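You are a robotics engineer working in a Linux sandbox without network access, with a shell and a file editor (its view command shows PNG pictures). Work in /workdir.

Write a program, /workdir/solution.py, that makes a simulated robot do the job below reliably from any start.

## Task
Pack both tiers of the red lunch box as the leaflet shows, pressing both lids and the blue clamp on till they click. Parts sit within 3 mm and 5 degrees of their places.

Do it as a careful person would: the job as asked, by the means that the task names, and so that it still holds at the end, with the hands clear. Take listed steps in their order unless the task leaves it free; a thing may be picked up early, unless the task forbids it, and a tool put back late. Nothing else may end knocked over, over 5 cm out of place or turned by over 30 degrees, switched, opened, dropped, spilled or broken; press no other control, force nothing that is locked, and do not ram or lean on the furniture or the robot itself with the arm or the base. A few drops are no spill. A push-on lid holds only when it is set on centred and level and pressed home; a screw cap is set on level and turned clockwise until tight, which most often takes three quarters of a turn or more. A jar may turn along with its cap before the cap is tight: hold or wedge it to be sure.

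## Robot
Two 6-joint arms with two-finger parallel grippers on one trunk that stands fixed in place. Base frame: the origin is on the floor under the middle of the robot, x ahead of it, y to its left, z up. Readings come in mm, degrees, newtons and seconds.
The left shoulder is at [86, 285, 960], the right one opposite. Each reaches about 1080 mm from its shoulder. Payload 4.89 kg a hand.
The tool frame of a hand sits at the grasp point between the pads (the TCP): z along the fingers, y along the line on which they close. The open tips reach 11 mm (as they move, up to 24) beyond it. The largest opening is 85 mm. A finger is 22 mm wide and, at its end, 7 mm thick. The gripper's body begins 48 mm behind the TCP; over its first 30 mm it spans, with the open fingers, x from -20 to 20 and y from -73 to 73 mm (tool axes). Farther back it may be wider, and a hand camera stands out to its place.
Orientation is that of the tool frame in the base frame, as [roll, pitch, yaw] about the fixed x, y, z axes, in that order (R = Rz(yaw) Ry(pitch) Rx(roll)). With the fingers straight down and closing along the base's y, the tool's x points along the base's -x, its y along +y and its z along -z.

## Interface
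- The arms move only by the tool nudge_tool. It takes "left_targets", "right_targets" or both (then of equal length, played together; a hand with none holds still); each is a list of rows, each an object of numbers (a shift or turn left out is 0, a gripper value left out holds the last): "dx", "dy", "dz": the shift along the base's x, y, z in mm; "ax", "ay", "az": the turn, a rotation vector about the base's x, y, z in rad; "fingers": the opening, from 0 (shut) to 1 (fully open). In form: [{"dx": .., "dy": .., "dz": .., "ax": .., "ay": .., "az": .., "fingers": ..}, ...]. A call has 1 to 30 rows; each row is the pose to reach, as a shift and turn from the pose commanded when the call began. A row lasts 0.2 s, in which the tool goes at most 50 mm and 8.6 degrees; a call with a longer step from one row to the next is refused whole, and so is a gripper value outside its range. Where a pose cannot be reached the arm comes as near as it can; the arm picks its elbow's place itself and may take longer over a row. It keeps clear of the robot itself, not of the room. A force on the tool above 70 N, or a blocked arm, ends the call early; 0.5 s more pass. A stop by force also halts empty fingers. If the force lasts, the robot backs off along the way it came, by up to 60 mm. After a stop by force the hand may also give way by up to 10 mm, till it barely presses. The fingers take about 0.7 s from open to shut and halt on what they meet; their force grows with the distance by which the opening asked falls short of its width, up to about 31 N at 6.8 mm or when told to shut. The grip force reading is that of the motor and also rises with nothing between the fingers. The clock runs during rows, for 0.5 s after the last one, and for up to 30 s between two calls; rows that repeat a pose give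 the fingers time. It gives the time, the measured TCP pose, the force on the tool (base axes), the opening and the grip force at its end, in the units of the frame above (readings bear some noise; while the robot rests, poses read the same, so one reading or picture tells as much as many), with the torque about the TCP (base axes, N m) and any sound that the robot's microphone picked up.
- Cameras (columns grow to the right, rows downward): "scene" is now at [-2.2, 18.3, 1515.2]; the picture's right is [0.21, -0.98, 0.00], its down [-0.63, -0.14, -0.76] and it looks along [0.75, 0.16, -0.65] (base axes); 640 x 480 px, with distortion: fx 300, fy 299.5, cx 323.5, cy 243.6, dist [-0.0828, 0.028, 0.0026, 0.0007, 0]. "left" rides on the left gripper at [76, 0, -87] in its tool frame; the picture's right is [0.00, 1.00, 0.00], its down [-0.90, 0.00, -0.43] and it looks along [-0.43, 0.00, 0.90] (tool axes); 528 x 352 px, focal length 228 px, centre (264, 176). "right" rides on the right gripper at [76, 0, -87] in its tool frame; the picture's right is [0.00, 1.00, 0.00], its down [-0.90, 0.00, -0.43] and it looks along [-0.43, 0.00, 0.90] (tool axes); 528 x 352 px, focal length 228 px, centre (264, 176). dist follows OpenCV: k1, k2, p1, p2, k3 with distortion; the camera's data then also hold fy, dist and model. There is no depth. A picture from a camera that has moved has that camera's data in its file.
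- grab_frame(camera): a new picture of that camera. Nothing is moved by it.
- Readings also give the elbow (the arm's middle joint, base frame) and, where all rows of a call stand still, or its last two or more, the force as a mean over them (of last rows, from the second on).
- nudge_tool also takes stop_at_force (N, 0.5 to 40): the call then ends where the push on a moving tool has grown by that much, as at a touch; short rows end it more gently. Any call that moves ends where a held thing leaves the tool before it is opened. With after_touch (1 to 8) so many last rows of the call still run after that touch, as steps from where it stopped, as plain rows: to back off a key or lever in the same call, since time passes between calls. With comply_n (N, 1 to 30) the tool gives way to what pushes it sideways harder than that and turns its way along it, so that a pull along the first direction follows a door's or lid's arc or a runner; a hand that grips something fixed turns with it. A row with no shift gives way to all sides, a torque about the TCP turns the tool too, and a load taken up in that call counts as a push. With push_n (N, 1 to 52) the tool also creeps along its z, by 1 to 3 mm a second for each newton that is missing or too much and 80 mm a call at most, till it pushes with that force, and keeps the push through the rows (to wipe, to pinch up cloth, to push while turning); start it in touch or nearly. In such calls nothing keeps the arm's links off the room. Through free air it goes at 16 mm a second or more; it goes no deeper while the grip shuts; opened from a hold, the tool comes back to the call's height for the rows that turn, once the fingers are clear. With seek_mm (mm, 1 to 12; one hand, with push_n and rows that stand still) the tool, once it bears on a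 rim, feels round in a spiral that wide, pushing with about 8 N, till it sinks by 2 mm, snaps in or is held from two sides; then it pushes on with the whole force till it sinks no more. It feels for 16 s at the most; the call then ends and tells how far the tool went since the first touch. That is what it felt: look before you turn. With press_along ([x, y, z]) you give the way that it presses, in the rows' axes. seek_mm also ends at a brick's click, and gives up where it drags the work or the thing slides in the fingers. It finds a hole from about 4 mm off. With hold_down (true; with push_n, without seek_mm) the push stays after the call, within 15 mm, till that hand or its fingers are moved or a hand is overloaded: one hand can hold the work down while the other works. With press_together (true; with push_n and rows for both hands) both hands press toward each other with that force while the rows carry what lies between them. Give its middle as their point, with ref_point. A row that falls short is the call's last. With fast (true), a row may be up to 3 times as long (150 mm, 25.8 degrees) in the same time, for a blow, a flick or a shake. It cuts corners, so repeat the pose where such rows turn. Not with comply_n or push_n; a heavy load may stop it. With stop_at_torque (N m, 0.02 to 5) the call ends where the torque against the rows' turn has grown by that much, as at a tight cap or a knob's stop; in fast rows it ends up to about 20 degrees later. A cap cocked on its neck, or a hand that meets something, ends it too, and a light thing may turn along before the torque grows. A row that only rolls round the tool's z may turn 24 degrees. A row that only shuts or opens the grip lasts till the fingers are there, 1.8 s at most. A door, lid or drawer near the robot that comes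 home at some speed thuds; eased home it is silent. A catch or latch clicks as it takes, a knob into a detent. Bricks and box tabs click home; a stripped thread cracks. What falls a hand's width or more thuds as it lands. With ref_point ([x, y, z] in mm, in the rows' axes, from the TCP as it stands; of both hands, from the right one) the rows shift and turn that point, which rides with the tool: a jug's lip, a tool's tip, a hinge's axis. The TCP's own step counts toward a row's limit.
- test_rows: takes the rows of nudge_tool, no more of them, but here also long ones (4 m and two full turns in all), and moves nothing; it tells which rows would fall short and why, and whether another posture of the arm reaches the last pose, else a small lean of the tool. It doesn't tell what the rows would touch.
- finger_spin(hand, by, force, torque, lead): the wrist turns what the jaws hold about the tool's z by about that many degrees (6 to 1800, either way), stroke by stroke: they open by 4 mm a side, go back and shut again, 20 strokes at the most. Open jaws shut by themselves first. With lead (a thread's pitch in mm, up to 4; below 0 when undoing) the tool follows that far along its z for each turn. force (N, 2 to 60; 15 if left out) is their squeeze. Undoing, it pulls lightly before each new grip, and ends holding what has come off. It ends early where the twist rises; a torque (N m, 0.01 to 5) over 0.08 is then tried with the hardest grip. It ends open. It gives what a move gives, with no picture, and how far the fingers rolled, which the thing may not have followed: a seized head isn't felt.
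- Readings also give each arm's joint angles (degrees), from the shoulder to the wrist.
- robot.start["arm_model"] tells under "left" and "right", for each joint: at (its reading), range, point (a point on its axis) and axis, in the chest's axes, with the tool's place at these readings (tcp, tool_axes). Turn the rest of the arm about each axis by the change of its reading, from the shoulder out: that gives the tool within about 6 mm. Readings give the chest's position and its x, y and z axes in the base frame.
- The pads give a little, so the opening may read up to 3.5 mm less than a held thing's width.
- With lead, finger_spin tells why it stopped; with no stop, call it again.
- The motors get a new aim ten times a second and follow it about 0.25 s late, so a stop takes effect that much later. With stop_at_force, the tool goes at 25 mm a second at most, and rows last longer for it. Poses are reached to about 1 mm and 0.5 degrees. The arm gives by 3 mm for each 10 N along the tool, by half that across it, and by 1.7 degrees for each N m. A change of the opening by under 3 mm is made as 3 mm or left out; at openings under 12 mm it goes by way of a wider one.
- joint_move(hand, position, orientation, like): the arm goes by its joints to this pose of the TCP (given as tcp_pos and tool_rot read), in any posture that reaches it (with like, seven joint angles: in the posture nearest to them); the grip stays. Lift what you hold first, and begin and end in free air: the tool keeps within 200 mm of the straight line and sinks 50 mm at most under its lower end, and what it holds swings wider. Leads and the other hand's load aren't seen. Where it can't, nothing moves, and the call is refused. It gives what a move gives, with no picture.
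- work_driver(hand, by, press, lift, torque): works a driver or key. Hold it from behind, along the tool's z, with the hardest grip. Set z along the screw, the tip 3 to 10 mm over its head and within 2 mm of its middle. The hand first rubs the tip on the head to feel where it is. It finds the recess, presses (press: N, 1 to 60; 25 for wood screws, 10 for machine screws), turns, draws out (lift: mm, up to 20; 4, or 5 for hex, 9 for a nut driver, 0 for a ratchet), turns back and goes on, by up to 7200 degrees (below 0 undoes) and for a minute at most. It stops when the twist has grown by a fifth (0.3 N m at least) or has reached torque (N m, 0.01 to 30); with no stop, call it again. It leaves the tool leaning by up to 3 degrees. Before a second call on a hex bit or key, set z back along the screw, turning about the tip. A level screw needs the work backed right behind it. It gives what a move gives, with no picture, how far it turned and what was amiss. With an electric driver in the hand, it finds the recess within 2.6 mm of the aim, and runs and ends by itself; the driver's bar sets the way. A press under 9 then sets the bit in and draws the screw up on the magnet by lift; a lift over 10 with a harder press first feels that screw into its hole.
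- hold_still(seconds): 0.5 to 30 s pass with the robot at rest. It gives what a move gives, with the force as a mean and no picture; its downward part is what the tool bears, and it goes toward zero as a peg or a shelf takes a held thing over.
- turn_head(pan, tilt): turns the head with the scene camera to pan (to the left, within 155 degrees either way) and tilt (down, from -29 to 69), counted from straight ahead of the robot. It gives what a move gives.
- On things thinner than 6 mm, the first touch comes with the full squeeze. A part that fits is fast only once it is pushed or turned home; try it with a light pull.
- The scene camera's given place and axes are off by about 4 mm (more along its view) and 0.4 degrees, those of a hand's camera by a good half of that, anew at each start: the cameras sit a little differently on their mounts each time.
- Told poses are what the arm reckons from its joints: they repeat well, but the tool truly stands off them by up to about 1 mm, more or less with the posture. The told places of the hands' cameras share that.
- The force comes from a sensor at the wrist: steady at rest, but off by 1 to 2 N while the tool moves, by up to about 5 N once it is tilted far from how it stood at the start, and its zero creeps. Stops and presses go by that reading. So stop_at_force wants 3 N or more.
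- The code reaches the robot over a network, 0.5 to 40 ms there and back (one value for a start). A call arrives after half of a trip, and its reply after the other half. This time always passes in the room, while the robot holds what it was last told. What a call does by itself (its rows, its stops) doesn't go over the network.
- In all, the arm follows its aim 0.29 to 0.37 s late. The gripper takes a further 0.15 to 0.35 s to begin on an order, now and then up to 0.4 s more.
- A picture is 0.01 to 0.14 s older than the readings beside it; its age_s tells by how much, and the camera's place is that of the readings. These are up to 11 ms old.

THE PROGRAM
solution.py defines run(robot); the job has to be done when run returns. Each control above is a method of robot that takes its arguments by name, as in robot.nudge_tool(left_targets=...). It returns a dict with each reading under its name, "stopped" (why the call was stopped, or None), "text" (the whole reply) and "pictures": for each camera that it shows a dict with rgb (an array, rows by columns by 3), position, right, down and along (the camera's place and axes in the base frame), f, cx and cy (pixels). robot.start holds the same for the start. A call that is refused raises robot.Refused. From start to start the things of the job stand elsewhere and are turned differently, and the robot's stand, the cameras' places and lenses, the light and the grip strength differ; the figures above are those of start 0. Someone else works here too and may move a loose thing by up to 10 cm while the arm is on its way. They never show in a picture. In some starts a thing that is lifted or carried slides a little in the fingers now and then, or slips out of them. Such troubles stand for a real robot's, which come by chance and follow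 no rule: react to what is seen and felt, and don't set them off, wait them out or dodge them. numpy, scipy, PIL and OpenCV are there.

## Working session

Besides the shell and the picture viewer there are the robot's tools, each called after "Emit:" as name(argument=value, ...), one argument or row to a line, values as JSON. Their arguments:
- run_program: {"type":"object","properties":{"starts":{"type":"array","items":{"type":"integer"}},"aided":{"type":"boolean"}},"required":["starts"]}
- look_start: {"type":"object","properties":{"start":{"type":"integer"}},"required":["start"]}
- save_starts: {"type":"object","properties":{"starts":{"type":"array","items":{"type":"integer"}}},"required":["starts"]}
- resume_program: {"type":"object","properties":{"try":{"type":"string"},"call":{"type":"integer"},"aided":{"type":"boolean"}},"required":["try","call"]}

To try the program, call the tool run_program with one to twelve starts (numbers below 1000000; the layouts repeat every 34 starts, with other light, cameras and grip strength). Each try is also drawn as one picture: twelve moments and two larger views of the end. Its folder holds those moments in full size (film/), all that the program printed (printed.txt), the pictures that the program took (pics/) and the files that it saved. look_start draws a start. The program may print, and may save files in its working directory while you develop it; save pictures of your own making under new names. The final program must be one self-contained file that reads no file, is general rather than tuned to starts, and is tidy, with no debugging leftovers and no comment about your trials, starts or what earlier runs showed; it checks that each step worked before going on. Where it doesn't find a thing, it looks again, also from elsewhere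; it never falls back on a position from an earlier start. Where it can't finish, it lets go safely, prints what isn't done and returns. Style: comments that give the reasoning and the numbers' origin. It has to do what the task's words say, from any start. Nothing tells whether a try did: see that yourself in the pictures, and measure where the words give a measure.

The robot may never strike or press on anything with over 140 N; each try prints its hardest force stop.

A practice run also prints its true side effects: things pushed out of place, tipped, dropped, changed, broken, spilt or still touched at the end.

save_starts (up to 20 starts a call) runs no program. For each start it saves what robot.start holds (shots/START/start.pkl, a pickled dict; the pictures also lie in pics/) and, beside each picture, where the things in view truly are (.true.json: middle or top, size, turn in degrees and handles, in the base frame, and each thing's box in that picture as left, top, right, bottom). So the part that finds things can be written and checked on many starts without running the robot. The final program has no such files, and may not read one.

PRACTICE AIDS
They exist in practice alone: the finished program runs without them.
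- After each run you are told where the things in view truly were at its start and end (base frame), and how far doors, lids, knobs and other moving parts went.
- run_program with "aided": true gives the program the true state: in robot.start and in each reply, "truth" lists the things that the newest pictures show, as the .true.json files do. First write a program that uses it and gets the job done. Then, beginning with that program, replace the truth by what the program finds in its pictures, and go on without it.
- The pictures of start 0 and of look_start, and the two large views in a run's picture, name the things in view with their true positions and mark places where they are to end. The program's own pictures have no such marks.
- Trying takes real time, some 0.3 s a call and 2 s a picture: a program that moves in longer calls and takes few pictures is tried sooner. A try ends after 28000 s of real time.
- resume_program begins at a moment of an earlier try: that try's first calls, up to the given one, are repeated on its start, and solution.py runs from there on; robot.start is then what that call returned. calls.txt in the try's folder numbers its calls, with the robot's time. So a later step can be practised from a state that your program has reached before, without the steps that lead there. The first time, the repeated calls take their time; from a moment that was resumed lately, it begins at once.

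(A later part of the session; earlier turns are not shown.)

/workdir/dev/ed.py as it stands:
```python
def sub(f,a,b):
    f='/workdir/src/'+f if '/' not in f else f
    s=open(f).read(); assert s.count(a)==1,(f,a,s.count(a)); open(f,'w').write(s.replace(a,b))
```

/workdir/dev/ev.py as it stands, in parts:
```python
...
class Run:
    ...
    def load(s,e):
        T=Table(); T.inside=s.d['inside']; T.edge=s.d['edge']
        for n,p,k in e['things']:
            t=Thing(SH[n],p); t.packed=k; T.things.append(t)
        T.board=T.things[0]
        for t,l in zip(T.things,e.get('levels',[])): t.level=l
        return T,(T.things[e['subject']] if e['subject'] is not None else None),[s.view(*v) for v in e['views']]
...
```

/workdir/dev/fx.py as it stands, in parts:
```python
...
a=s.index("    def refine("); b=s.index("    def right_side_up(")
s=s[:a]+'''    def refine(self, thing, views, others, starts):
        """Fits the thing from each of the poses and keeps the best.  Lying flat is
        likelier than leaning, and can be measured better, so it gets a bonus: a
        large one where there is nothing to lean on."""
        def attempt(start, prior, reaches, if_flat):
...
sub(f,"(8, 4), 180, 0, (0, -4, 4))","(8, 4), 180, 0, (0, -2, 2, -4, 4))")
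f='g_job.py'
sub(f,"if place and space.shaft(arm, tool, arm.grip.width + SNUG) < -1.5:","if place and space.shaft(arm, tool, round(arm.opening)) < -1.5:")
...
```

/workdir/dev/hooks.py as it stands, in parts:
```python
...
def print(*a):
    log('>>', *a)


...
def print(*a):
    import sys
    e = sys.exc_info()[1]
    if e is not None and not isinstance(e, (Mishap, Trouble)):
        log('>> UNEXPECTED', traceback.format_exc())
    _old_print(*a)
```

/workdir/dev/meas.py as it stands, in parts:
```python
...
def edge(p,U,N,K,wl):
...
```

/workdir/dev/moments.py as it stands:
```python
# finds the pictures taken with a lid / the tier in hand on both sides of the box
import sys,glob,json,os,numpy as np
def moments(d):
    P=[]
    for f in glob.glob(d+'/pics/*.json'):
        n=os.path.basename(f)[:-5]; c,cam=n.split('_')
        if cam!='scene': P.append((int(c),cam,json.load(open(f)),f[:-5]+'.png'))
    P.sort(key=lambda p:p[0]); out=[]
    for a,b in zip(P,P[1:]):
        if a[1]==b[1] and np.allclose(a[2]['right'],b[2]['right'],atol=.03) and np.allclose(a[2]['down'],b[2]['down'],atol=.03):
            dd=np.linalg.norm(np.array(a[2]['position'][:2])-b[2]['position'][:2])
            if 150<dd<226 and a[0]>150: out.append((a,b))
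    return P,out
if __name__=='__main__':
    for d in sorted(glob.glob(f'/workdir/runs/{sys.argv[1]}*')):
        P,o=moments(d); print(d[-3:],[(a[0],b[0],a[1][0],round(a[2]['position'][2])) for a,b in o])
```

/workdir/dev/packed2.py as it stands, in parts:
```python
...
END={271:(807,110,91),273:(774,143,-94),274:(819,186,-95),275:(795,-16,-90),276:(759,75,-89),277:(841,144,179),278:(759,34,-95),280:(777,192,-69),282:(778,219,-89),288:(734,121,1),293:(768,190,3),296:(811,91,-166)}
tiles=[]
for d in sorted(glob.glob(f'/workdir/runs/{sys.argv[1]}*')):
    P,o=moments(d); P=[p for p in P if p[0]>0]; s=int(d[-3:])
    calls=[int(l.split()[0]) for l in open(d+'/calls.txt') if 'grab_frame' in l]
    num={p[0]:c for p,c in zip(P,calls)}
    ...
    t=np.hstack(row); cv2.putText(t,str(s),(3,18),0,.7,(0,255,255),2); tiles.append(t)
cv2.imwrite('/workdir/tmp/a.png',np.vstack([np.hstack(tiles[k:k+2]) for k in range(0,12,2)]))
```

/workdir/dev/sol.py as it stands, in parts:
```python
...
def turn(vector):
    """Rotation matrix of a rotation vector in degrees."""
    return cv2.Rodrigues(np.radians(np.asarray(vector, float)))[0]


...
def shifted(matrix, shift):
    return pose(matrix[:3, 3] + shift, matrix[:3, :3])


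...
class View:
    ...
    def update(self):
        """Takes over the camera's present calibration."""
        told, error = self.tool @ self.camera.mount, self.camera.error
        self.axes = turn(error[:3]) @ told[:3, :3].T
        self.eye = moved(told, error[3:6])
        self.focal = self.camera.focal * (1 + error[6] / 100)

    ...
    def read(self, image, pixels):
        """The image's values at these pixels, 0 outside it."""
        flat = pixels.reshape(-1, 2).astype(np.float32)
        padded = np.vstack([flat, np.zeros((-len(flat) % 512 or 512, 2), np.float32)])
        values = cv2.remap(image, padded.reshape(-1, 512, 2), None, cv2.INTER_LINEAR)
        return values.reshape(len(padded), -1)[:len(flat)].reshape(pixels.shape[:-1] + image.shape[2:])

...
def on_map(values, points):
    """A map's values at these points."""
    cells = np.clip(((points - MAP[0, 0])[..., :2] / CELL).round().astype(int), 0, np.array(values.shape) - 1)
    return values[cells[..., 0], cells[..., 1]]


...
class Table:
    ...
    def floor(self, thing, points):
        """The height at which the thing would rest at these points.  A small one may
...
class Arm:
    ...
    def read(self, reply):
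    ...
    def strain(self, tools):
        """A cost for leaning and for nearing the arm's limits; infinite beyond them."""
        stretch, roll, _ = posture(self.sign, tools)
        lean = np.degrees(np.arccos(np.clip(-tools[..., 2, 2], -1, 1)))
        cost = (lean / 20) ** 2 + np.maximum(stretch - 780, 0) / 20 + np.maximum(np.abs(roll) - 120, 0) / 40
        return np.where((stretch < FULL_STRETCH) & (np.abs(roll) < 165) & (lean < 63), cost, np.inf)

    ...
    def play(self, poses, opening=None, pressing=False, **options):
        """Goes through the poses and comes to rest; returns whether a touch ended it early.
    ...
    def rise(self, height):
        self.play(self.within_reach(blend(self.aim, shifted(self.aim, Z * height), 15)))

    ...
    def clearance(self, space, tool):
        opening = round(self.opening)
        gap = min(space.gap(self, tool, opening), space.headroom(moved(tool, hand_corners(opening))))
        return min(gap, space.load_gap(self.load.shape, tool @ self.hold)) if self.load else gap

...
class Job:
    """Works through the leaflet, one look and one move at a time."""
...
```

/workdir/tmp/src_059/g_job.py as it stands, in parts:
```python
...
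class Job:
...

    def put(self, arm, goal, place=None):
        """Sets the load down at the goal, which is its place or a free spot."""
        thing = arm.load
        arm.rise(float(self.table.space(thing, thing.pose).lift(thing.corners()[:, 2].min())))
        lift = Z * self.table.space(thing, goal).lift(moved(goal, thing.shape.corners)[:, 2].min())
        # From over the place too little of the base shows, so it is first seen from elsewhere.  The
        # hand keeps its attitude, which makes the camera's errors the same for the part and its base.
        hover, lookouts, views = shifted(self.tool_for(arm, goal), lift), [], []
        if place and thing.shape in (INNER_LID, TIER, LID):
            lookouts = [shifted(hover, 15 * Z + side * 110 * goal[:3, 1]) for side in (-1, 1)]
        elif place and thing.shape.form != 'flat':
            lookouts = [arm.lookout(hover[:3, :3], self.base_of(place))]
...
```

```bash
cd /workdir/src; cat f_plan.py
```

```text
# ------------------------------------------------------------------ planning

# A grip is the tool's pose in the part's frame, the part's width there and the opening to ask for
# (0 to squeeze fully).  Costs weigh one risk against another; 1 is that of leaning by 20 degrees.
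Grip = collections.namedtuple('Grip', 'tool width ask cost')
Move = collections.namedtuple('Move', 'cost arm grip start goal')
MAKESHIFT = 6           # a rigid part can swivel in a grip of this cost, which is only good for a detour


def pinch(spot, axis, width, ask, depths, lean, cost=0.0, offsets=(0,)):
    """Grips that close along an axis on a spot of a part and come from up to `lean` off
    its top.  The tips go a depth past the spot, and the pads sit an offset beside it."""
    grips = []
    for sign, a, depth, offset in itertools.product((1, -1), range(-lean, min(lean + 1, 180), 10), depths, offsets):
        fingers = turn(axis * a) @ -(Y if axis is Z else Z)
        thumb = np.cross(sign * axis, fingers)
        place = spot + fingers * (depth - tip_reach(ask or width)) + thumb * offset
        grips.append(Grip(pose(place, np.c_[thumb, sign * axis, fingers]), width, ask,
                          cost + (depths[0] - depth) / 5 + abs(offset) / 6))
    return grips


def food_pinches(shape, asks, depths):
    """Long food is held by its ends, where the box leaves room for the fingers, or else by
    its sides.  `asks` are the openings for its three axes; the fingers start at least 4 mm
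    farther out, since they do not make small steps as asked."""
    return [grip for axis, half, ask, cost in zip((X, Y, Z), shape.half, asks, (0, 4, 4))
            for grip in pinch(0 * Z, axis, max(2 * half, ask + 4.2 - SNUG), ask, depths, 180, cost,
                              (0, -2.5, 2.5, -5, 5) if axis is X else (0, -9, 9))]


def wall_pinches():
    return [grip for side in (-1, 1)
            for spot, axis, cost in (((0, 50.5, 13), Y, 0), ((40, 50.5, 13), Y, 2), ((-40, 50.5, 13), Y, 2),
                                     ((84.5, 0, 13), X, 4))
            for grip in pinch(side * np.array(spot) * (1, 1, side), axis, 3, 0, (10,), 30, cost)]


def divider_pinches():
    """Lying flat, it offers only the 5 mm by which its flanges stand up from the plate.
    The corners of the pads can take one of them."""
    by_flange = [grip for spot in block((-47.25, 47.25), (-3.5, 3.5), [0])
                 for grip in pinch(spot, X, 2.1, 0, (0,), 90, 12, (-11, 11))]
    return pinch(9 * Z, Y, 2.9, 0, (10,), 40, 0, (0, -20, 20)) + by_flange


@functools.cache
def grips_for(shape):
    """Rigid parts get the full squeeze.  Soft food would be crushed by that, so the fingers
    only close by as much as makes it push back with about 1 N, several times its weight.  Where
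    it is stiff or thin they start at its very width: a millimetre under that brings on 20 N."""
    grips = {
        BOX: wall_pinches,
        TIER: wall_pinches,
        DIVIDER: divider_pinches,
        INNER_LID: lambda: pinch(-0.5 * Z, Y, 6, 0, (5, 2, -1), 30) + pinch(-0.5 * Z, X, 60, 0, (5, 2, -1), 30, 8),
        LID: lambda: [grip for x in (-42.5, 42.5) for axis, width, cost in ((Y, 26, 0), (X, 52, 6))
                      for grip in pinch((x, 0, 5.5), axis, width, 0, (4.5, 2, -1), 30, cost)],
        CLAMP: lambda: (pinch(47.5 * Z, Y, 8, 0, (7.5, 5, 2), 60)
                        + pinch(47.5 * Z, X, 50, 0, (7, 4.5, 2), 90, 6, (0, -3, 3))),
        ROLL: lambda: food_pinches(ROLL, (49.2, 31.2, 29.6), (10, 6, 3)),
        TOAST: lambda: food_pinches(TOAST, (52.1, 23.2, 20.3), (6.5, 3.5, 1, -2)),
        OMELETTE: lambda: food_pinches(OMELETTE, (37.9, 19.9, 23.9), (8, 5, 2, -1)),
        SAUSAGE: lambda: (food_pinches(SAUSAGE, (40, 13.6, 13.6), (6, 3.5))
                          + pinch(0 * Z, Y, 17.6, 13.6, (1,), 30, 6, (0, -9, 9))),
        SALAD: lambda: pinch(11 * Z, X, 45, 42, (14, 8), 120),
        STEW: lambda: grips_for(SALAD),
        TOMATO: lambda: pinch(0 * Z, Y, 24.6, 23.4, (7.5, 4), 40, 0, (0, -2, 2, -4, 4)),
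        BROCCOLI: lambda: pinch(0 * Z, X, 23.8, 19, (8, 4), 180, 0, (0, -2, 2, -4, 4)),
    }[shape]()
    own = shape.skin[:, :3].astype(np.float32)
    return [grip for grip in grips
            if all(hand_gap(grip.tool, grip.width + play, own, 2) > 1.4 for play in (5, 16))]


def starts_for(thing):
    """The poses, each with a cost, in which the thing may be taken."""
    if thing.shape.form == 'round':
        return [(place, 0) for place in twins(thing.shape, thing.pose)]
    if thing.shape is DIVIDER and thing.tilt < 5:
        # Far out the hand has to lean; this light part tips to suit the pads as they close.
        top = pose(Z * (thing.shape.half[2] - 9))
        return [(thing.pose @ top @ pose(axes=turn(X * a)) @ inverse(top), abs(a)) for a in (0, -10, 10, -20, 20)]
    return [(thing.pose, 0)]


class End:
    """One end of a move by one arm: what it costs to hold a part in any of these poses."""

    def __init__(self, arm, space, shape, options, grips, taking):
        self.arm, self.space, self.grips, self.taking = arm, space, grips, taking
        self.places = [place for place, _ in options]
        self.least = np.full((len(options), len(grips)), np.inf)        # the costs before room is considered
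        holds = np.array([grip.tool for grip in grips])
        tips = np.array([hand_corners(round(grip.ask or grip.width))[:16] for grip in grips])
        for least, (place, cost) in zip(self.least, options):
            tools, bottom = place @ holds, moved(place, shape.corners)[:, 2].min()
            # The tips swing down as they close; they stay 1.8 mm over what the part rests on.
            free = np.einsum('gk,gck->gc', tools[:, 2, :3], tips).min(1) + tools[:, 2, 3] > bottom + 1.8
            raised = pose(Z * space.lift(bottom)) @ tools[free]
            least[free] = cost + np.maximum(arm.strain(tools[free]), arm.strain(raised))

    def best(self, index, limit):
        """The lowest cost with one of the grips, if it is under the limit, and the pose for it."""
        result, grip = (np.inf, None), self.grips[index]
        # The fingers need room to come down; in opening or closing they may just brush something.
        coming, after = (grip.width + SNUG, grip.ask or grip.width)[::1 if self.taking else -1]
        for k in np.argsort(self.least[:, index]):
            if self.least[k, index] >= min(limit, result[0]):
                break
            tool = self.places[k] @ grip.tool
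            gap = self.space.shaft(self.arm, tool, coming)
            room = self.space.gap(self.arm, tool, after, 4) if gap > 0 else -9
            cost = self.least[k, index] + 9 * np.exp(-gap / 2.5) + 2 * np.exp(-room) - 0.11 if room > -1 else np.inf
            if cost < result[0]:
                result = (cost, self.places[k])
        return result


def best_move(arms, thing, goals, here, there, seating=False):
    """The best way to take a thing to one of the goals, or None.  `here` and `there`
    are the spaces at the two ends."""
    grips = [grip for grip in grips_for(thing.shape) if not seating or grip.cost < MAKESHIFT]
    best = Move(60, None, None, None, None)
    # After mishaps the costs are shuffled a little, so as not to try the same thing for ever.
    shuffle = functools.partial(np.random.default_rng(thing.mishaps).uniform, 0, 2 * max(thing.mishaps - 1, 0))
    for arm in arms:
        starts = [(place, cost + shuffle()) for place, cost in starts_for(thing)]
        take = End(arm, here, thing.shape, starts, grips, True)
        put = End(arm, there, thing.shape, [(place, cost + shuffle()) for place, cost in goals], grips, False)
        own, put_least = np.array([grip.cost + shuffle() for grip in grips]), put.least.min(0)
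        bounds = own + take.least.min(0) + put_least
        for index in np.argsort(bounds):
            if bounds[index] >= best.cost - 0.1:
                break
            taking, start = take.best(index, best.cost - own[index] - put_least[index])
            putting, goal = put.best(index, best.cost - own[index] - taking)
            if own[index] + taking + putting < best.cost:
                best = Move(own[index] + taking + putting, arm, grips[index], start, goal)
    return best if best.arm else None


def hand_down(points):
    """Tool poses with the fingers straight down at these points."""
    tools = np.tile(pose(axes=turn(Y * 180)), points.shape[:-1] + (1, 1))
    tools[..., :3, 3] = points
    return tools


def spare_reach(arm, points):
    """By how much the arm could stretch farther, with its fingers straight down there."""
    return FULL_STRETCH - posture(arm.sign, hand_down(points))[0]


def free_spots(table, thing, arms, takers, keep_clear=()):
    """For each arm a few roomy spots near the thing that one of the takers reaches too."""
    room = table.room(table.without(thing, table.board) + list(keep_clear))
    points = MAP + Z * (TABLE + 60)
    merit = np.minimum(room, thing.shape.radius + 45) - np.linalg.norm(MAP[..., :2] - thing.middle[:2], axis=2) / 40
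    merit += np.minimum(np.max([spare_reach(arm, points) for arm in takers], axis=0) - 40, 0)
    merit[room < length(thing.shape.half[:2]) + 5] = -np.inf
    spots = []
    for arm in arms:
        left = merit + np.minimum(spare_reach(arm, points) - 40, 0)
        for _ in range(2):
            spot = MAP[np.unravel_index(np.argmax(left), left.shape)]
            if left.max() > -30 and all(length(spot - other) > 20 for other in spots):
                spots.append(spot)
            left[np.linalg.norm(MAP - spot, axis=2) < 60] = -np.inf
    return spots


def resting_goals(table, thing, spots):
    """Poses in which the thing may be set down on the spots: upright if possible, else on
    a side.  Then its top had better face the robot, as the hand will have to come from
    there, and another way than now, where it could not be righted."""
    goals, shape = [], thing.shape
    rolls = {0: 0}
    if shape.form == 'long' or (shape in (DIVIDER, CLAMP) and thing.tilt > 45):
        rolls = {0: 0, 90: 15, -90: 15, 180: 30}
    elif shape is BROCCOLI:
        rolls = {0: 0, TOPPLED: 15, 90: 17, 180: 30}
    elif shape in (SALAD, STEW) and thing.tilt > 45:
        rolls = {0: 0, 81: 15}      # the slope of its wall is 9 degrees
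    for spot, yaw, roll in itertools.product(spots, range(0, 360, 30), rolls):
        axes = turn(Z * yaw) @ turn(X * roll)
        height = table.ground(spot) - (shape.corners @ axes[2]).min()
        away = max(axes[0, 2] + 0.5 * bool(roll), 0)
        again = roll and angle(axes[:, 2], thing.pose[:3, 2]) < 40
        goals.append((pose(spot + Z * height, axes), rolls[roll] + 12 * away + 8 * again))
    return goals


def shoves(table, arms, thing):
    """Ways to push a small part 50 mm along with shut fingers, toward room and easy reach first.
    Each is an arm, the tool's pose behind the part, and the direction."""
    room, space = table.room(table.without(thing, table.board)), table.space(thing, thing.pose)
    spine = moved(thing.pose, np.outer((-0.7, 0, 0.7), X * thing.shape.half[0]))
    cloud, level = thing.cloud().astype(np.float32), table.ground(thing.middle)
    merit = np.minimum(room, 70) + np.minimum(np.max([spare_reach(arm, MAP + Z * (TABLE + 60)) for arm in arms], 0), 60)
    ways = [turn(Z * a) @ X for a in range(0, 360, 30)]
    for way in sorted(ways, key=lambda way: -on_map(merit, thing.middle + 50 * way)):
        track = on_map(room, spine + np.arange(0, 61, 10)[:, None, None] * way)
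        if (track < np.minimum(track[0] - 2, 10)).any():
            continue
        behind = thing.middle + way * (((cloud - thing.middle) @ way).min() - 16)
        for lean, arm, yaw in itertools.product((0, 5, 10, 20, 30), arms, range(0, 360, 30)):
            outward = unit((behind - SHOULDER * (1, arm.sign, 1)) * (1, 1, 0))
            axes = turn(np.cross(outward, Z) * lean) @ turn(Z * (heading(way) + yaw)) @ turn(Y * 180)
            tool = pose(behind - axes[:, 2] * tip_reach(0), axes)
            tool[2, 3] += level + 3 - moved(tool, hand_corners(0))[:, 2].min()
            path = np.array([shifted(tool, way * step) for step in range(0, 61, 15)])
            if (np.isfinite(arm.strain(path)).all() and hand_gap(tool, 0, cloud) > 2
                    and all(space.shaft(arm, pushing, 0) > 2 for pushing in path)):
                yield arm, tool, way
                break


def best_touch(table, arms, thing, way):
    """The arm and pose with most room for shut fingertips that stand on a thing and then go this way.
    Their end is 14 by 22 mm, so they need not be right over its middle."""
    space = table.space(thing, thing.pose)
    top = np.r_[thing.middle[:2], thing.cloud()[:, 2].max() + tip_reach(0)] - way / 4
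    options = []
    for arm, yaw, shift in itertools.product(arms, range(0, 360, 15), block((-4, 0, 4), (-2.5, 0, 2.5), [0])):
        tool = pose(top, turn(Z * yaw) @ turn(Y * 180)) @ pose(shift)
        if np.isfinite(strain := arm.strain(tool)):
            gap = min(space.shaft(arm, pushing, 0, 3) for pushing in (tool, shifted(tool, way)))
            if gap > -1:        # it may just brush something
                options.append((strain / 10 + length(shift) / 5 - gap, arm, tool))
    if not options:
        raise Mishap(f'the {thing.shape.name} cannot be touched')
    return min(options, key=lambda option: option[0])[1:]


def nearer_box(table, arms, places):
    """The nearest free pose of the box in which the arms reach all its places, and the
    food that lies there.  A big part has to be reached by an arm that can fetch it."""
    box = table.of(BOX)[0]
    food = [thing for thing in table.things if thing.shape.form != 'flat' and not thing.packed]
    room = table.room(table.without(box, *food))
    options = np.array([pose(box.middle + shift, turn(Z * yaw) @ box.pose[:3, :3])
                        for shift in block(np.arange(-200, 41, 10), np.arange(-160, 161, 10), [0])
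                        for yaw in range(-90, 91, 15)])
    spare = np.full(len(options), np.inf)
    for place in places:
        points = options[:, :3] @ place.local[:, 3] + Z * (place.level - TABLE + 2 * place.shape.half[2] + 45)
        points[:, 2] += 60 * (place.shape is CLAMP)
        fetchers = [arm for arm in arms if place.shape.form != 'flat' or place.shape is DIVIDER
                    or any(spare_reach(arm, thing.middle) > -60 for thing in table.of(place.shape))]
        spare = np.minimum(spare, np.max([spare_reach(arm, points) for arm in fetchers or arms], axis=0))
    axes, middles = options[:, :3, :3], options[:, :3, 3]
    rim = np.einsum('pij,nj->pni', axes, block(np.linspace(-86, 86, 9), np.linspace(-54, 54, 7), [0]))
    gaps = on_map(room, rim + middles[:, None]).min(1)
    local = np.einsum('pji,pnj->pni', axes, np.array([thing.middle for thing in food]) - middles[:, None])
    margins = np.array([thing.shape.radius + 4 for thing in food])[:, None]
    in_way = (np.abs(local[..., :2]) < BOX.half[:2] + margins).all(-1)
    # The costs are in mm of the box's travel.  It stays where it is if that is just within reach.
    travel = np.linalg.norm(middles - box.middle, axis=1) + 30 * np.linalg.norm(axes[..., 0] - box.pose[:3, 0], axis=1)
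    cost = travel + 60 * in_way.sum(1) + np.where(spare > 15, 0, 300 - 10 * spare)
    cost += 4 * np.maximum(18 - gaps, 0) + 1e4 * (gaps < 8)
    cost[np.argmin(travel)] = 0 if spare[np.argmin(travel)] > 5 else 1e3
    best = np.argmin(cost)
    return options[best], [thing for thing, near in zip(food, in_way[best] & (travel[best] > 1)) if near]


class Fitting:
    """Feels a rigid part into its place.  It weighs many guesses at how far the part is off
    (along, across, turned) by how well they explain where it has borne so far."""

    # Spots where a part can bear, mirrored to all four corners: x, y, the direction in which
    # it is then too far off, its play that way, and how much too high it then stays.
    PLUG = ((82, 40, 1, 0, 1, 6), (74, 48, 0, 1, 1, 6))
    SPOTS = {DIVIDER: ((48, 7, 1, 0, 0.6, 42), (47, 7, 0, 1, 0.45, 32)),      # the box's rim, its ribs
             CLAMP: ((53, 14, -1, 0, 1, 92), (54, 14, 0, 1, 1, 31))}          # the lid, the box's lugs

    def __init__(self, shape):
        signs = block((-1, 1), (-1, 1), [1])[:, [0, 1, 0, 1, 2, 2]]
        spots = (np.array(self.SPOTS.get(shape, self.PLUG))[:, None] * signs).reshape(-1, 6)
        x, y, nx, ny, self.play, self.heights = spots.T
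        self.spots, self.slopes = spots[:, :2], np.array([nx, ny, np.radians(x * ny - y * nx)])
        self.random = np.random.default_rng(0)
        self.guesses = self.random.standard_t(4, (6000, 3)) * (0.7, 0.7, 0.35)
        self.doubt = self.random.uniform(0.5, 1.2, (6000, 1))       # about the play

    def bearing(self, offset):
        return (self.guesses + offset) @ self.slopes > self.play * self.doubt

    def next_offset(self, offset, above, lever):
        """The best offset to try after the part, at this one, bore so high at this spot."""
        bearing = self.bearing(offset)
        height = (bearing * self.heights).max(1)
        spots = np.where((bearing & (self.heights == height[:, None]))[..., None], self.spots, np.nan)
        apart = np.fmax(np.fmax(np.fmin.reduce(spots, 1) - lever, lever - np.fmax.reduce(spots, 1)), 0)
        likely = 0.05 + np.exp(-((apart / (0.2 * np.abs(self.spots).max(0) + 2)) ** 2).sum(1) / 2)
        weights = np.where(height > 0, likely * (0.1 + np.exp(-((height - above) / 6) ** 2)), 0.01)
        self.guesses = self.random.choice(self.guesses, len(weights), p=weights / weights.sum())
        self.guesses += self.random.normal(size=self.guesses.shape) * (0.12, 0.12, 0.06)    # the box may shift a little
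        return max(-self.guesses[:200], key=lambda trial: np.mean(~self.bearing(trial).any(1)))
```

```bash
cd /workdir; cat > solution.py <<'E'
def run(robot):
    s = robot.start
    print({k: s[k] for k in ('left_tcp_pos', 'left_tool_rot', 'left_width', 'left_grasp_force', 'left_contact_force', 'stopped') if k in s})
    r = robot.grab_frame(camera='left')
    print([(t['name'], t['centre'], t['yaw'], t['tilt']) for t in r['truth'] if 'divider' in t['name']])
E
grep -n "def room" -A22 src/d_table.py; grep -n "def ground" -A12 src/d_table.py; grep -n "^MAP\|^def on_map" -A3 src/*.py | head -30
```

```text
121:    def room(self, things):
122-        """A map of the distance to these things, the board's edge and the table's."""
123-        taken = ((self.inside == 0) | (np.abs(self.board.inset(MAP)) < 2)).astype(np.uint8)
124-        for thing in things:
125-            cells = ((thing.corners() - MAP[0, 0])[:, 1::-1] / CELL).round().astype(np.int32)
126-            cv2.fillConvexPoly(taken, cv2.convexHull(cells), 1)
127-        return ndimage.distance_transform_edt(1 - taken) * CELL
128-
129-    def space(self, thing, place, ignored=()):
130-        """The space around a thing when it is in this pose."""
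131-        others = self.without(thing, *ignored)
132-        there = Thing(thing.shape, place)
133-        rim = max([TABLE] + [other.corners()[:, 2].max() for other in others if other.shape.form == 'flat'
134-                             and other.shape is not LEAFLET and other.covers(there.middle)])
135-        return Space(self, others, there.corners()[:, 2].min(), rim)
136-
137-    # ---- searching
138-
139-    def evidence(self, view, shape, others):
140-        """Per pixel, how much it looks like the shape and whether it counts at all:
141-        known things of a similar colour say nothing about what is behind them."""
142-        value = view.colour(shape.colour)
143-        alike = {shape.colour}.union(*[group for group in LOOK_ALIKES if shape.colour in group])
105:    def ground(self, points):
106-        """The height of the table or the board under the points."""
107-        return TABLE + 2 * BOARD.half[2] * (self.board.covers(points) if self.board else 0 * points[..., 0])
108-
109-    def floor(self, thing, points):
110-        """The height at which the thing would rest at these points.  A small one may
111-        have fallen into any of the box's parts, a big one onto the box."""
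112-        if thing.packed or thing.shape is BOARD:
113-            return thing.level + 0 * points[..., 0]
114-        level, small = self.ground(points), thing.shape.radius < 60
115-        for other in self.things:
116-            if other.shape in FLOORS and (small or other.packed):
117-                height = FLOORS[other.shape] - other.shape.half[2] if small else other.shape.half[2]
src/d_table.py:6:MAP = block(np.arange(460, 1100, CELL), np.arange(-800, 840, CELL), [0]).reshape(160, -1, 3)
src/d_table.py-7-STOCK = ((BOX, 1), (LID, 1), (TIER, 1), (INNER_LID, 1), (CLAMP, 1), (DIVIDER, 1), (SALAD, 1), (STEW, 1),
src/d_table.py-8-         (OMELETTE, 2), (TOAST, 2), (ROLL, 3), (TOMATO, 2), (SAUSAGE, 2), (BROCCOLI, 2))
src/d_table.py-9-FOUND = 0.3             # the least support of a thing that is really there
--
src/d_table.py:21:def on_map(values, points):
src/d_table.py-22-    """A map's values at these points."""
src/d_table.py-23-    cells = np.clip(((points - MAP[0, 0])[..., :2] / CELL).round().astype(int), 0, np.array(values.shape) - 1)
src/d_table.py-24-    return values[cells[..., 0], cells[..., 1]]
```

Emit:
resume_program(
  try="075_start340",
  call=78,
  aided=true,
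)

```text
start 340: the program ran to its end; ended at 180 s after 1 calls; force stops 0; side effects: bx divider on the floor; picture: runs/076_start340/film.png
truly, at the start (base frame, mm): lunch box middle [755.0, 228.0, 753.0], turned -175.0 degrees; box divider middle [579.0, 204.0, 747.0], turned -176.0 degrees; side dish tier middle [723.0, 380.0, 753.0], turned -1.0 degrees; rice roll middle [730.0, -286.0, 745.0], turned -9.0 degrees; rice roll middle [951.0, 115.0, 745.0], turned 38.0 degrees; rice roll middle [885.0, -261.0, 745.0], turned 135.0 degrees; sesame toast finger middle [689.0, 107.0, 746.0], turned 60.0 degrees; sesame toast finger middle [732.0, -66.0, 752.0], turned -127.0 degrees; salad cup middle [916.0, 242.0, 743.0], turned -135.0 degrees; stew cup middle [675.0, 9.0, 755.0], turned -78.0 degrees; omelette slice middle [880.0, 139.0, 740.0], turned 11.0 degrees; omelette slice middle [587.0, -143.0, 742.0], turned 82.0 degrees; small sausage middle [854.0, -108.0, 751.0], turned 169.0 degrees; small sausage middle [987.0, -218.0, 739.0], turned 43.0 degrees; cherry tomato middle [593.0, -211.0, 741.0], turned -22.0 degrees; cherry tomato middle [710.0, -169.0, 753.0], turned -171.0 degrees
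truly, at the end (base frame, mm): lunch box middle [755.0, 228.0, 753.0], turned -175.0 degrees; box divider middle [542.0, 200.0, 709.0], turned 3.0 degrees; side dish tier middle [723.0, 380.0, 753.0], turned -1.0 degrees; rice roll middle [730.0, -286.0, 745.0], turned -9.0 degrees; rice roll middle [951.0, 115.0, 745.0], turned 38.0 degrees; rice roll middle [885.0, -261.0, 745.0], turned 135.0 degrees; sesame toast finger middle [689.0, 107.0, 746.0], turned 60.0 degrees; sesame toast finger middle [732.0, -66.0, 752.0], turned -127.0 degrees; salad cup middle [916.0, 242.0, 743.0], turned -135.0 degrees; stew cup middle [675.0, 9.0, 755.0], turned -78.0 degrees; omelette slice middle [880.0, 139.0, 740.0], turned 11.0 degrees; omelette slice middle [587.0, -143.0, 742.0], turned 82.0 degrees; small sausage middle [854.0, -108.0, 751.0], turned 169.0 degrees; small sausage middle [987.0, -218.0, 739.0], turned 43.0 degrees; cherry tomato middle [593.0, -211.0, 741.0], turned -22.0 degrees; cherry tomato middle [710.0, -169.0, 753.0], turned -171.0 degrees
{'left_tcp_pos': [579.1, 205.7, 794.7], 'left_tool_rot': [-180.0, -0.2, -85.9], 'left_width': 0.0, 'left_grasp_force': 27.3, 'left_contact_force': [-0.4, -0.1, -0.6], 'stopped': None}
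[('box divider', [542.0, 200.0, 709.0], 3.0, 143)]
```

```bash
cp /workdir/dev/final_060.py /workdir/solution.py; md5sum /workdir/solution.py; ls /workdir/runs/076*/pics
```

```text
95bbc3c8a3eb8bf8e2450281fc88b7e8  /workdir/solution.py
101_left.json
101_left.png
```

```bash
cd /workdir; cat > solution.py <<'E'
def run(robot):
    s = robot.start
    print({k: s[k] for k in ('left_tcp_pos', 'left_tool_rot', 'left_width', 'left_grasp_force', 'left_contact_force', 'stopped') if k in s})
    r = robot.grab_frame(camera='left')
    print([(t['name'], t['centre'], t['yaw'], t['tilt'], t.get('size')) for t in r['truth'] if 'divider' in t['name']])
E
sed -n 1,104p src/d_table.py | sed -n '60,104p'; grep -n "inside" src/*.py | head -20
```

```text
    agreement = (a[:3, :3] * b[:3, :3]).sum(0)
    flips = np.array([(1, 1, 1), (-1, -1, 1), (1, -1, -1), (-1, 1, -1)])[:4 if shape.form == 'long' else 2]
    return float(np.degrees(np.arccos(np.clip(((flips @ agreement).max() - 1) / 2, -1, 1))))


def squared(axes):
    """The nearest orientation with one of the part's own axes upright."""
    k = np.argmax(np.abs(axes[2]))
    return turn_onto(axes[:, k] * np.sign(axes[2, k]), Z) @ axes


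def intrusion(thing, others):
    """How deep a small part in this pose would cut into what is packed, or into the box's walls."""
    points, depths = moved(thing.pose, np.vstack([thing.shape.sparse[:, :3] * share for share in (1, 0.5)])), [0]
    for other in others:
        if other.packed and 'flat' not in (thing.shape.form, other.shape.form):
            planes = other.shape.planes[0]
            depths.append(-(moved(inverse(other.pose), points) @ planes[:, :3].T + planes[:, 3]).max(1).min())
        elif other.shape is BOX and thing.packed and thing.shape.radius < 60:
            depths.append((np.abs(moved(inverse(other.pose), points)[:, :2]) - (83, 49)).max())
    return max(depths)


def sesame_bonus(thing, views, others):
    """A factor for a fit's merit, larger where the part's sesame is seen just where it should be."""
    if thing.shape not in SESAME:
        return 1
    return 1 + strewn(thing.shape, np.array(twins(thing.shape, thing.pose)), views, others).max() / 3


class Table:
    """The table and all things on it, as learned from pictures."""

    def __init__(self):
        self.edge = None        # points along the table's edge
        self.inside = None      # map: distance from that edge
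        self.board = None
        self.things = []

    def of(self, shape):
        return [thing for thing in self.things if thing.shape is shape]

    def without(self, *things):
        return [thing for thing in self.things if thing not in things]

src/d_table.py:95:        self.inside = None      # map: distance from that edge
src/d_table.py:123:        taken = ((self.inside == 0) | (np.abs(self.board.inset(MAP)) < 2)).astype(np.uint8)
src/d_table.py:172:        allowed = (self.inside > 0) & (apart < radius + shape.radius)
src/d_table.py:262:            score *= on_map(self.inside, thing.middle) > 0
src/d_table.py:421:        self.inside = ndimage.distance_transform_edt(np.pad(top, 1))[1:-1, 1:-1] * CELL
src/d_table.py:422:        self.edge = MAP[self.inside == CELL] + Z * TABLE
src/d_table.py:424:        wood = MAP[self.patch('wood', views, TABLE + 12, self.inside > 8)]
src/d_table.py:438:        self.inside[self.things[1].inset(MAP) > -12] = 0       # its pictures and edges are not to pass for parts
```

Emit:
resume_program(
  try="075_start340",
  call=77,
  aided=true,
)

```text
start 340: the program ran to its end; ended at 179 s after 1 calls; force stops 0; side effects: bx divider is still touched; picture: runs/077_start340/film.png
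truly, at the start (base frame, mm): lunch box middle [755.0, 228.0, 753.0], turned -175.0 degrees; box divider middle [579.0, 204.0, 747.0], turned -176.0 degrees; side dish tier middle [723.0, 380.0, 753.0], turned -1.0 degrees; rice roll middle [730.0, -286.0, 745.0], turned -9.0 degrees; rice roll middle [951.0, 115.0, 745.0], turned 38.0 degrees; rice roll middle [885.0, -261.0, 745.0], turned 135.0 degrees; sesame toast finger middle [689.0, 107.0, 746.0], turned 60.0 degrees; sesame toast finger middle [732.0, -66.0, 752.0], turned -127.0 degrees; salad cup middle [916.0, 242.0, 743.0], turned -135.0 degrees; stew cup middle [675.0, 9.0, 755.0], turned -78.0 degrees; omelette slice middle [880.0, 139.0, 740.0], turned 11.0 degrees; omelette slice middle [587.0, -143.0, 742.0], turned 82.0 degrees; small sausage middle [854.0, -108.0, 751.0], turned 169.0 degrees; small sausage middle [987.0, -218.0, 739.0], turned 43.0 degrees; cherry tomato middle [593.0, -211.0, 741.0], turned -22.0 degrees; cherry tomato middle [710.0, -169.0, 753.0], turned -171.0 degrees
truly, at the end (base frame, mm): lunch box middle [755.0, 228.0, 753.0], turned -175.0 degrees; box divider middle [580.0, 204.0, 747.0], turned -176.0 degrees; side dish tier middle [723.0, 380.0, 753.0], turned -1.0 degrees; rice roll middle [730.0, -286.0, 745.0], turned -9.0 degrees; rice roll middle [951.0, 115.0, 745.0], turned 38.0 degrees; rice roll middle [885.0, -261.0, 745.0], turned 135.0 degrees; sesame toast finger middle [689.0, 107.0, 746.0], turned 60.0 degrees; sesame toast finger middle [732.0, -66.0, 752.0], turned -127.0 degrees; salad cup middle [916.0, 242.0, 743.0], turned -135.0 degrees; stew cup middle [675.0, 9.0, 755.0], turned -78.0 degrees; omelette slice middle [880.0, 139.0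, 740.0], turned 11.0 degrees; omelette slice middle [587.0, -143.0, 742.0], turned 82.0 degrees; small sausage middle [854.0, -108.0, 751.0], turned 169.0 degrees; small sausage middle [987.0, -218.0, 739.0], turned 43.0 degrees; cherry tomato middle [593.0, -211.0, 741.0], turned -22.0 degrees; cherry tomato middle [710.0, -169.0, 753.0], turned -171.0 degrees
{'left_tcp_pos': [579.3, 205.6, 769.9], 'left_tool_rot': [-180.0, -0.2, -85.9], 'left_width': 2.8, 'left_grasp_force': 28.5, 'left_contact_force': [-0.6, -0.1, 0.0], 'stopped': None}
[('box divider', [580.0, 204.0, 747.0], -176.0, 0, [14.0, 97.0, 34.0])]
```

```bash
cp /workdir/dev/final_060.py /workdir/solution.py; md5sum /workdir/solution.py; cd /workdir; python - <<'E'
import cv2,glob,numpy as np
cv2.imwrite('tmp/a.png',np.hstack([cv2.imread(glob.glob(f'runs/{r}*/pics/*.png')[0]) for r in ('077','076')]))
E
```

```text
95bbc3c8a3eb8bf8e2450281fc88b7e8  /workdir/solution.py
```

View /workdir/tmp/a.png

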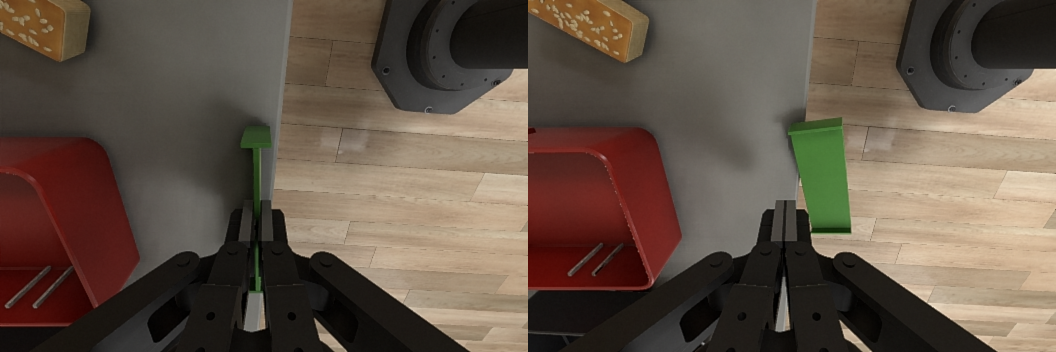

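```bash
cd /workdir/dev; grep -n "origin" ../src/*.py | cut -c1-170; cat ed.py | head -20; cat > p.py <<'E'
from ed import sub
sub('g_job.py', '''    def put(self, arm, goal, place=None):
        """Sets the load down at the goal, which is its place or a free spot."""
        thing = arm.load
        arm.rise(''', '''    def leave_edge(self, arm):
        """What falls near the table's edge may topple or roll on to the floor.  So the load is first
        brought in, low and as far as there is room, to twice the height of the divider from the edge."""
        def margin(tool):
            return min(on_map(self.table.inside, (tool @ arm.hold)[:3, 3]), 68)

        start, space = arm.aim, arm.space()
        best, merit = [], margin(start) + 5
        for height, course in itertools.product((5, 10, 17), range(0, 360, 30)):      # the board is 12 high
            path = [shifted(start, Z * height + turn(Z * course) @ X * way) for way in range(0, 61, 6)]
            for count, tool in enumerate(path if margin(path[-1]) > merit else [], 1):
                if not np.isfinite(arm.strain(tool)) or arm.clearance(space, tool) < 4:
                    break
                if (worth := margin(tool) - count - height) > merit:
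                    best, merit = path[:count], worth
        if best:
            arm.play(best, stop_at_force=5)

    def put(self, arm, goal, place=None):
        """Sets the load down at the goal, which is its place or a free spot."""
        thing = arm.load
        self.leave_edge(arm)
        arm.rise(''')
E
python p.py && python build.py && md5sum ../solution.py; sed -n 1,40p build.py
```

```text
../src/b_shapes.py:135:        self.origin = None              # where it was last picked up
../src/d_table.py:304:        likely = top + Z + 0.3 * unit(thing.middle - (self.board.middle if thing.origin is None else thing.origin))
../src/g_job.py:187:        thing.pose, thing.packed, thing.origin = arm.tool @ arm.hold, False, thing.middle
def sub(f,a,b):
    f='/workdir/src/'+f if '/' not in f else f
    s=open(f).read(); assert s.count(a)==1,(f,a,s.count(a)); open(f,'w').write(s.replace(a,b))
2457 lines
1da4e7b2262e363a02821db26e21b87d  ../solution.py
import sys,glob
src=''.join(open(f).read() for f in sorted(glob.glob('/workdir/src/*.py')))
for extra in sys.argv[1:]:
    src+=open(f'/workdir/dev/{extra}.py').read()
compile(src,'solution.py','exec'); open('/workdir/solution.py','w').write(src); print(len(src.splitlines()),'lines')
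```

```bash
cd /workdir/dev; python - <<'E'
s=open('packed2.py').read()
s=s.replace("tiles=[]","END.update({347:(755,107,105),349:(789,86,-152),351:(791,125,179),352:(821,105,-1),353:(770,113,-83),354:(779,-48,-80),355:(869,217,-112),357:(777,114,-94),358:(779,42,-4),359:(780,-8,-93)})\ntiles=[]")
s=s.replace("    calls=[int","    if s not in END: continue\n    calls=[int")
s=s.replace("cv2.imwrite(","tiles+=[0*tiles[0]]*(len(tiles)%2)\ncv2.imwrite(").replace("range(0,12,2)","range(0,len(tiles),2)")
open('packed2.py','w').write(s)
E
python packed2.py 075 || python moments.py 075
```

```text
347 1056; 349 1020; 351 1140; 352 1089; 353 1051; 354 1005; 355 1143; 357 974; 358 987; 359 1005; 
```

View /workdir/tmp/a.png

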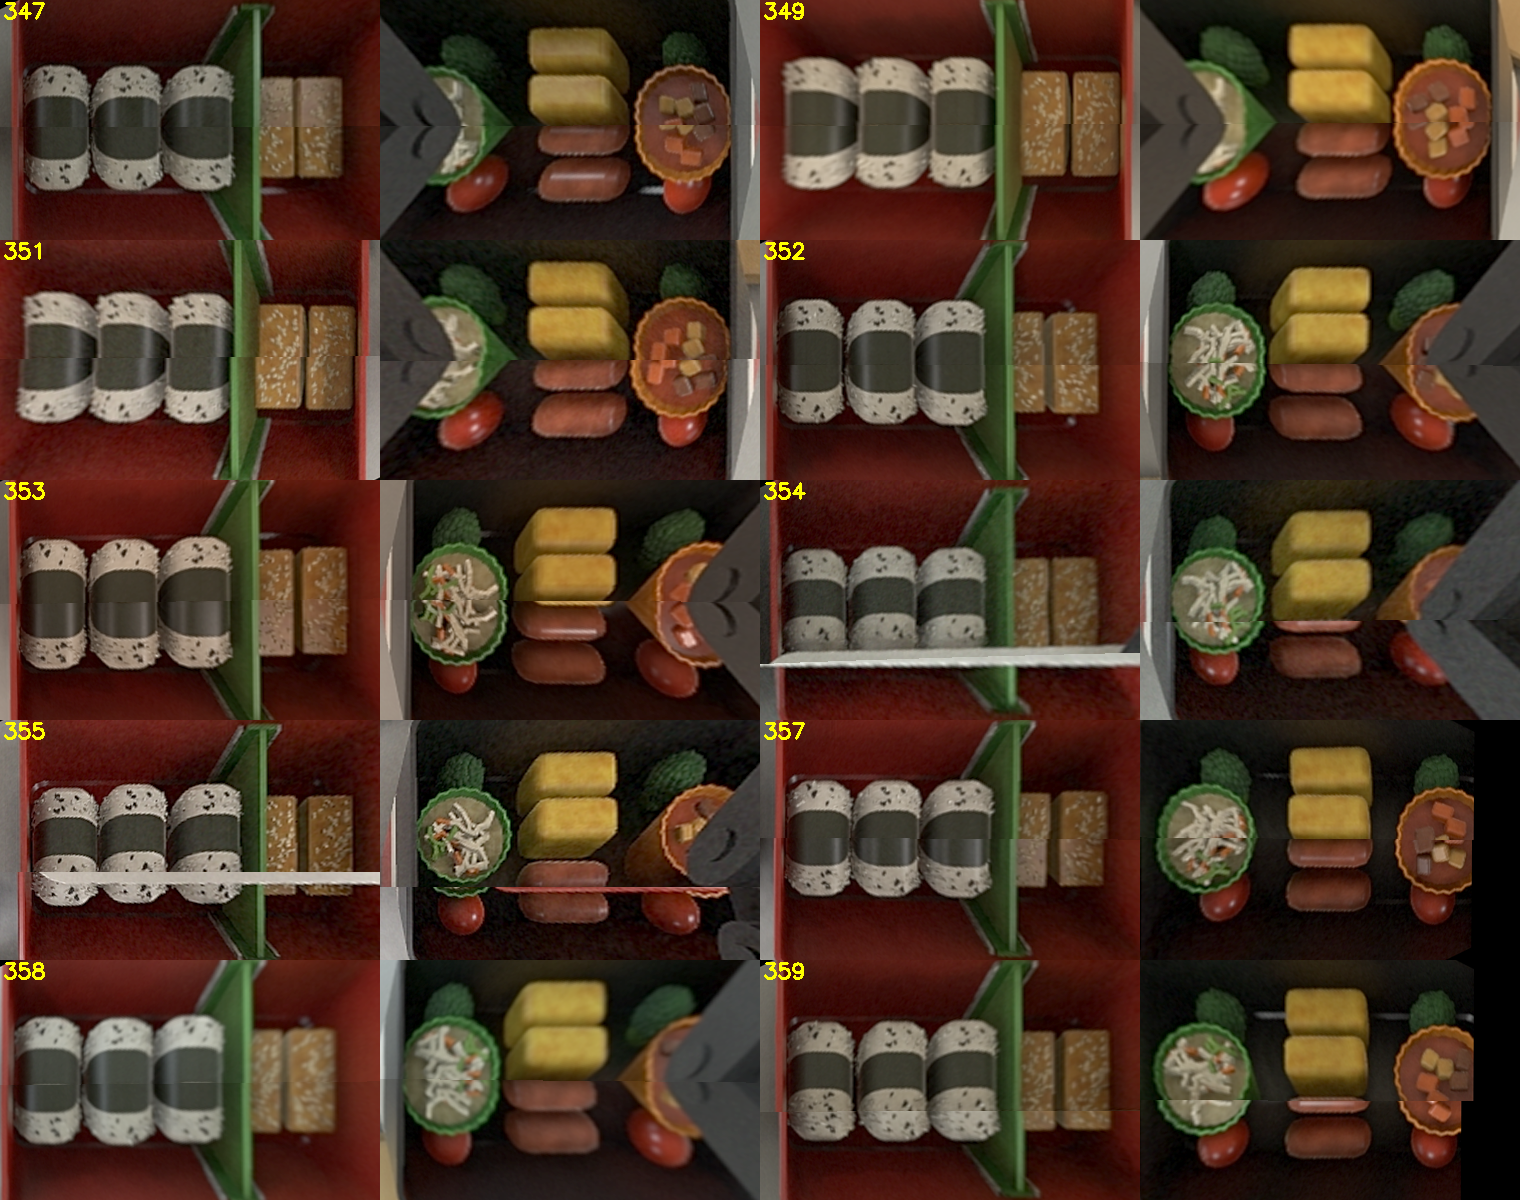

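```bash
cd /workdir/dev; cat > edgelog.py <<'E'

_leave = Job.leave_edge
def _logged(self, arm):
    import time
    m = lambda: int(on_map(self.table.inside, arm.load.middle))
    a, z, t, name = m(), arm.tool[2, 3], time.process_time(), arm.load.shape.name
    try:
        _leave(self, arm)
    finally:
        if a < 60:
            print(f'edge: {name} {a}->{m()} up {arm.tool[2, 3] - z:.0f} cpu {time.process_time() - t:.1f}')
Job.leave_edge = _logged
E
python build.py edgelog
```

```text
2469 lines
```

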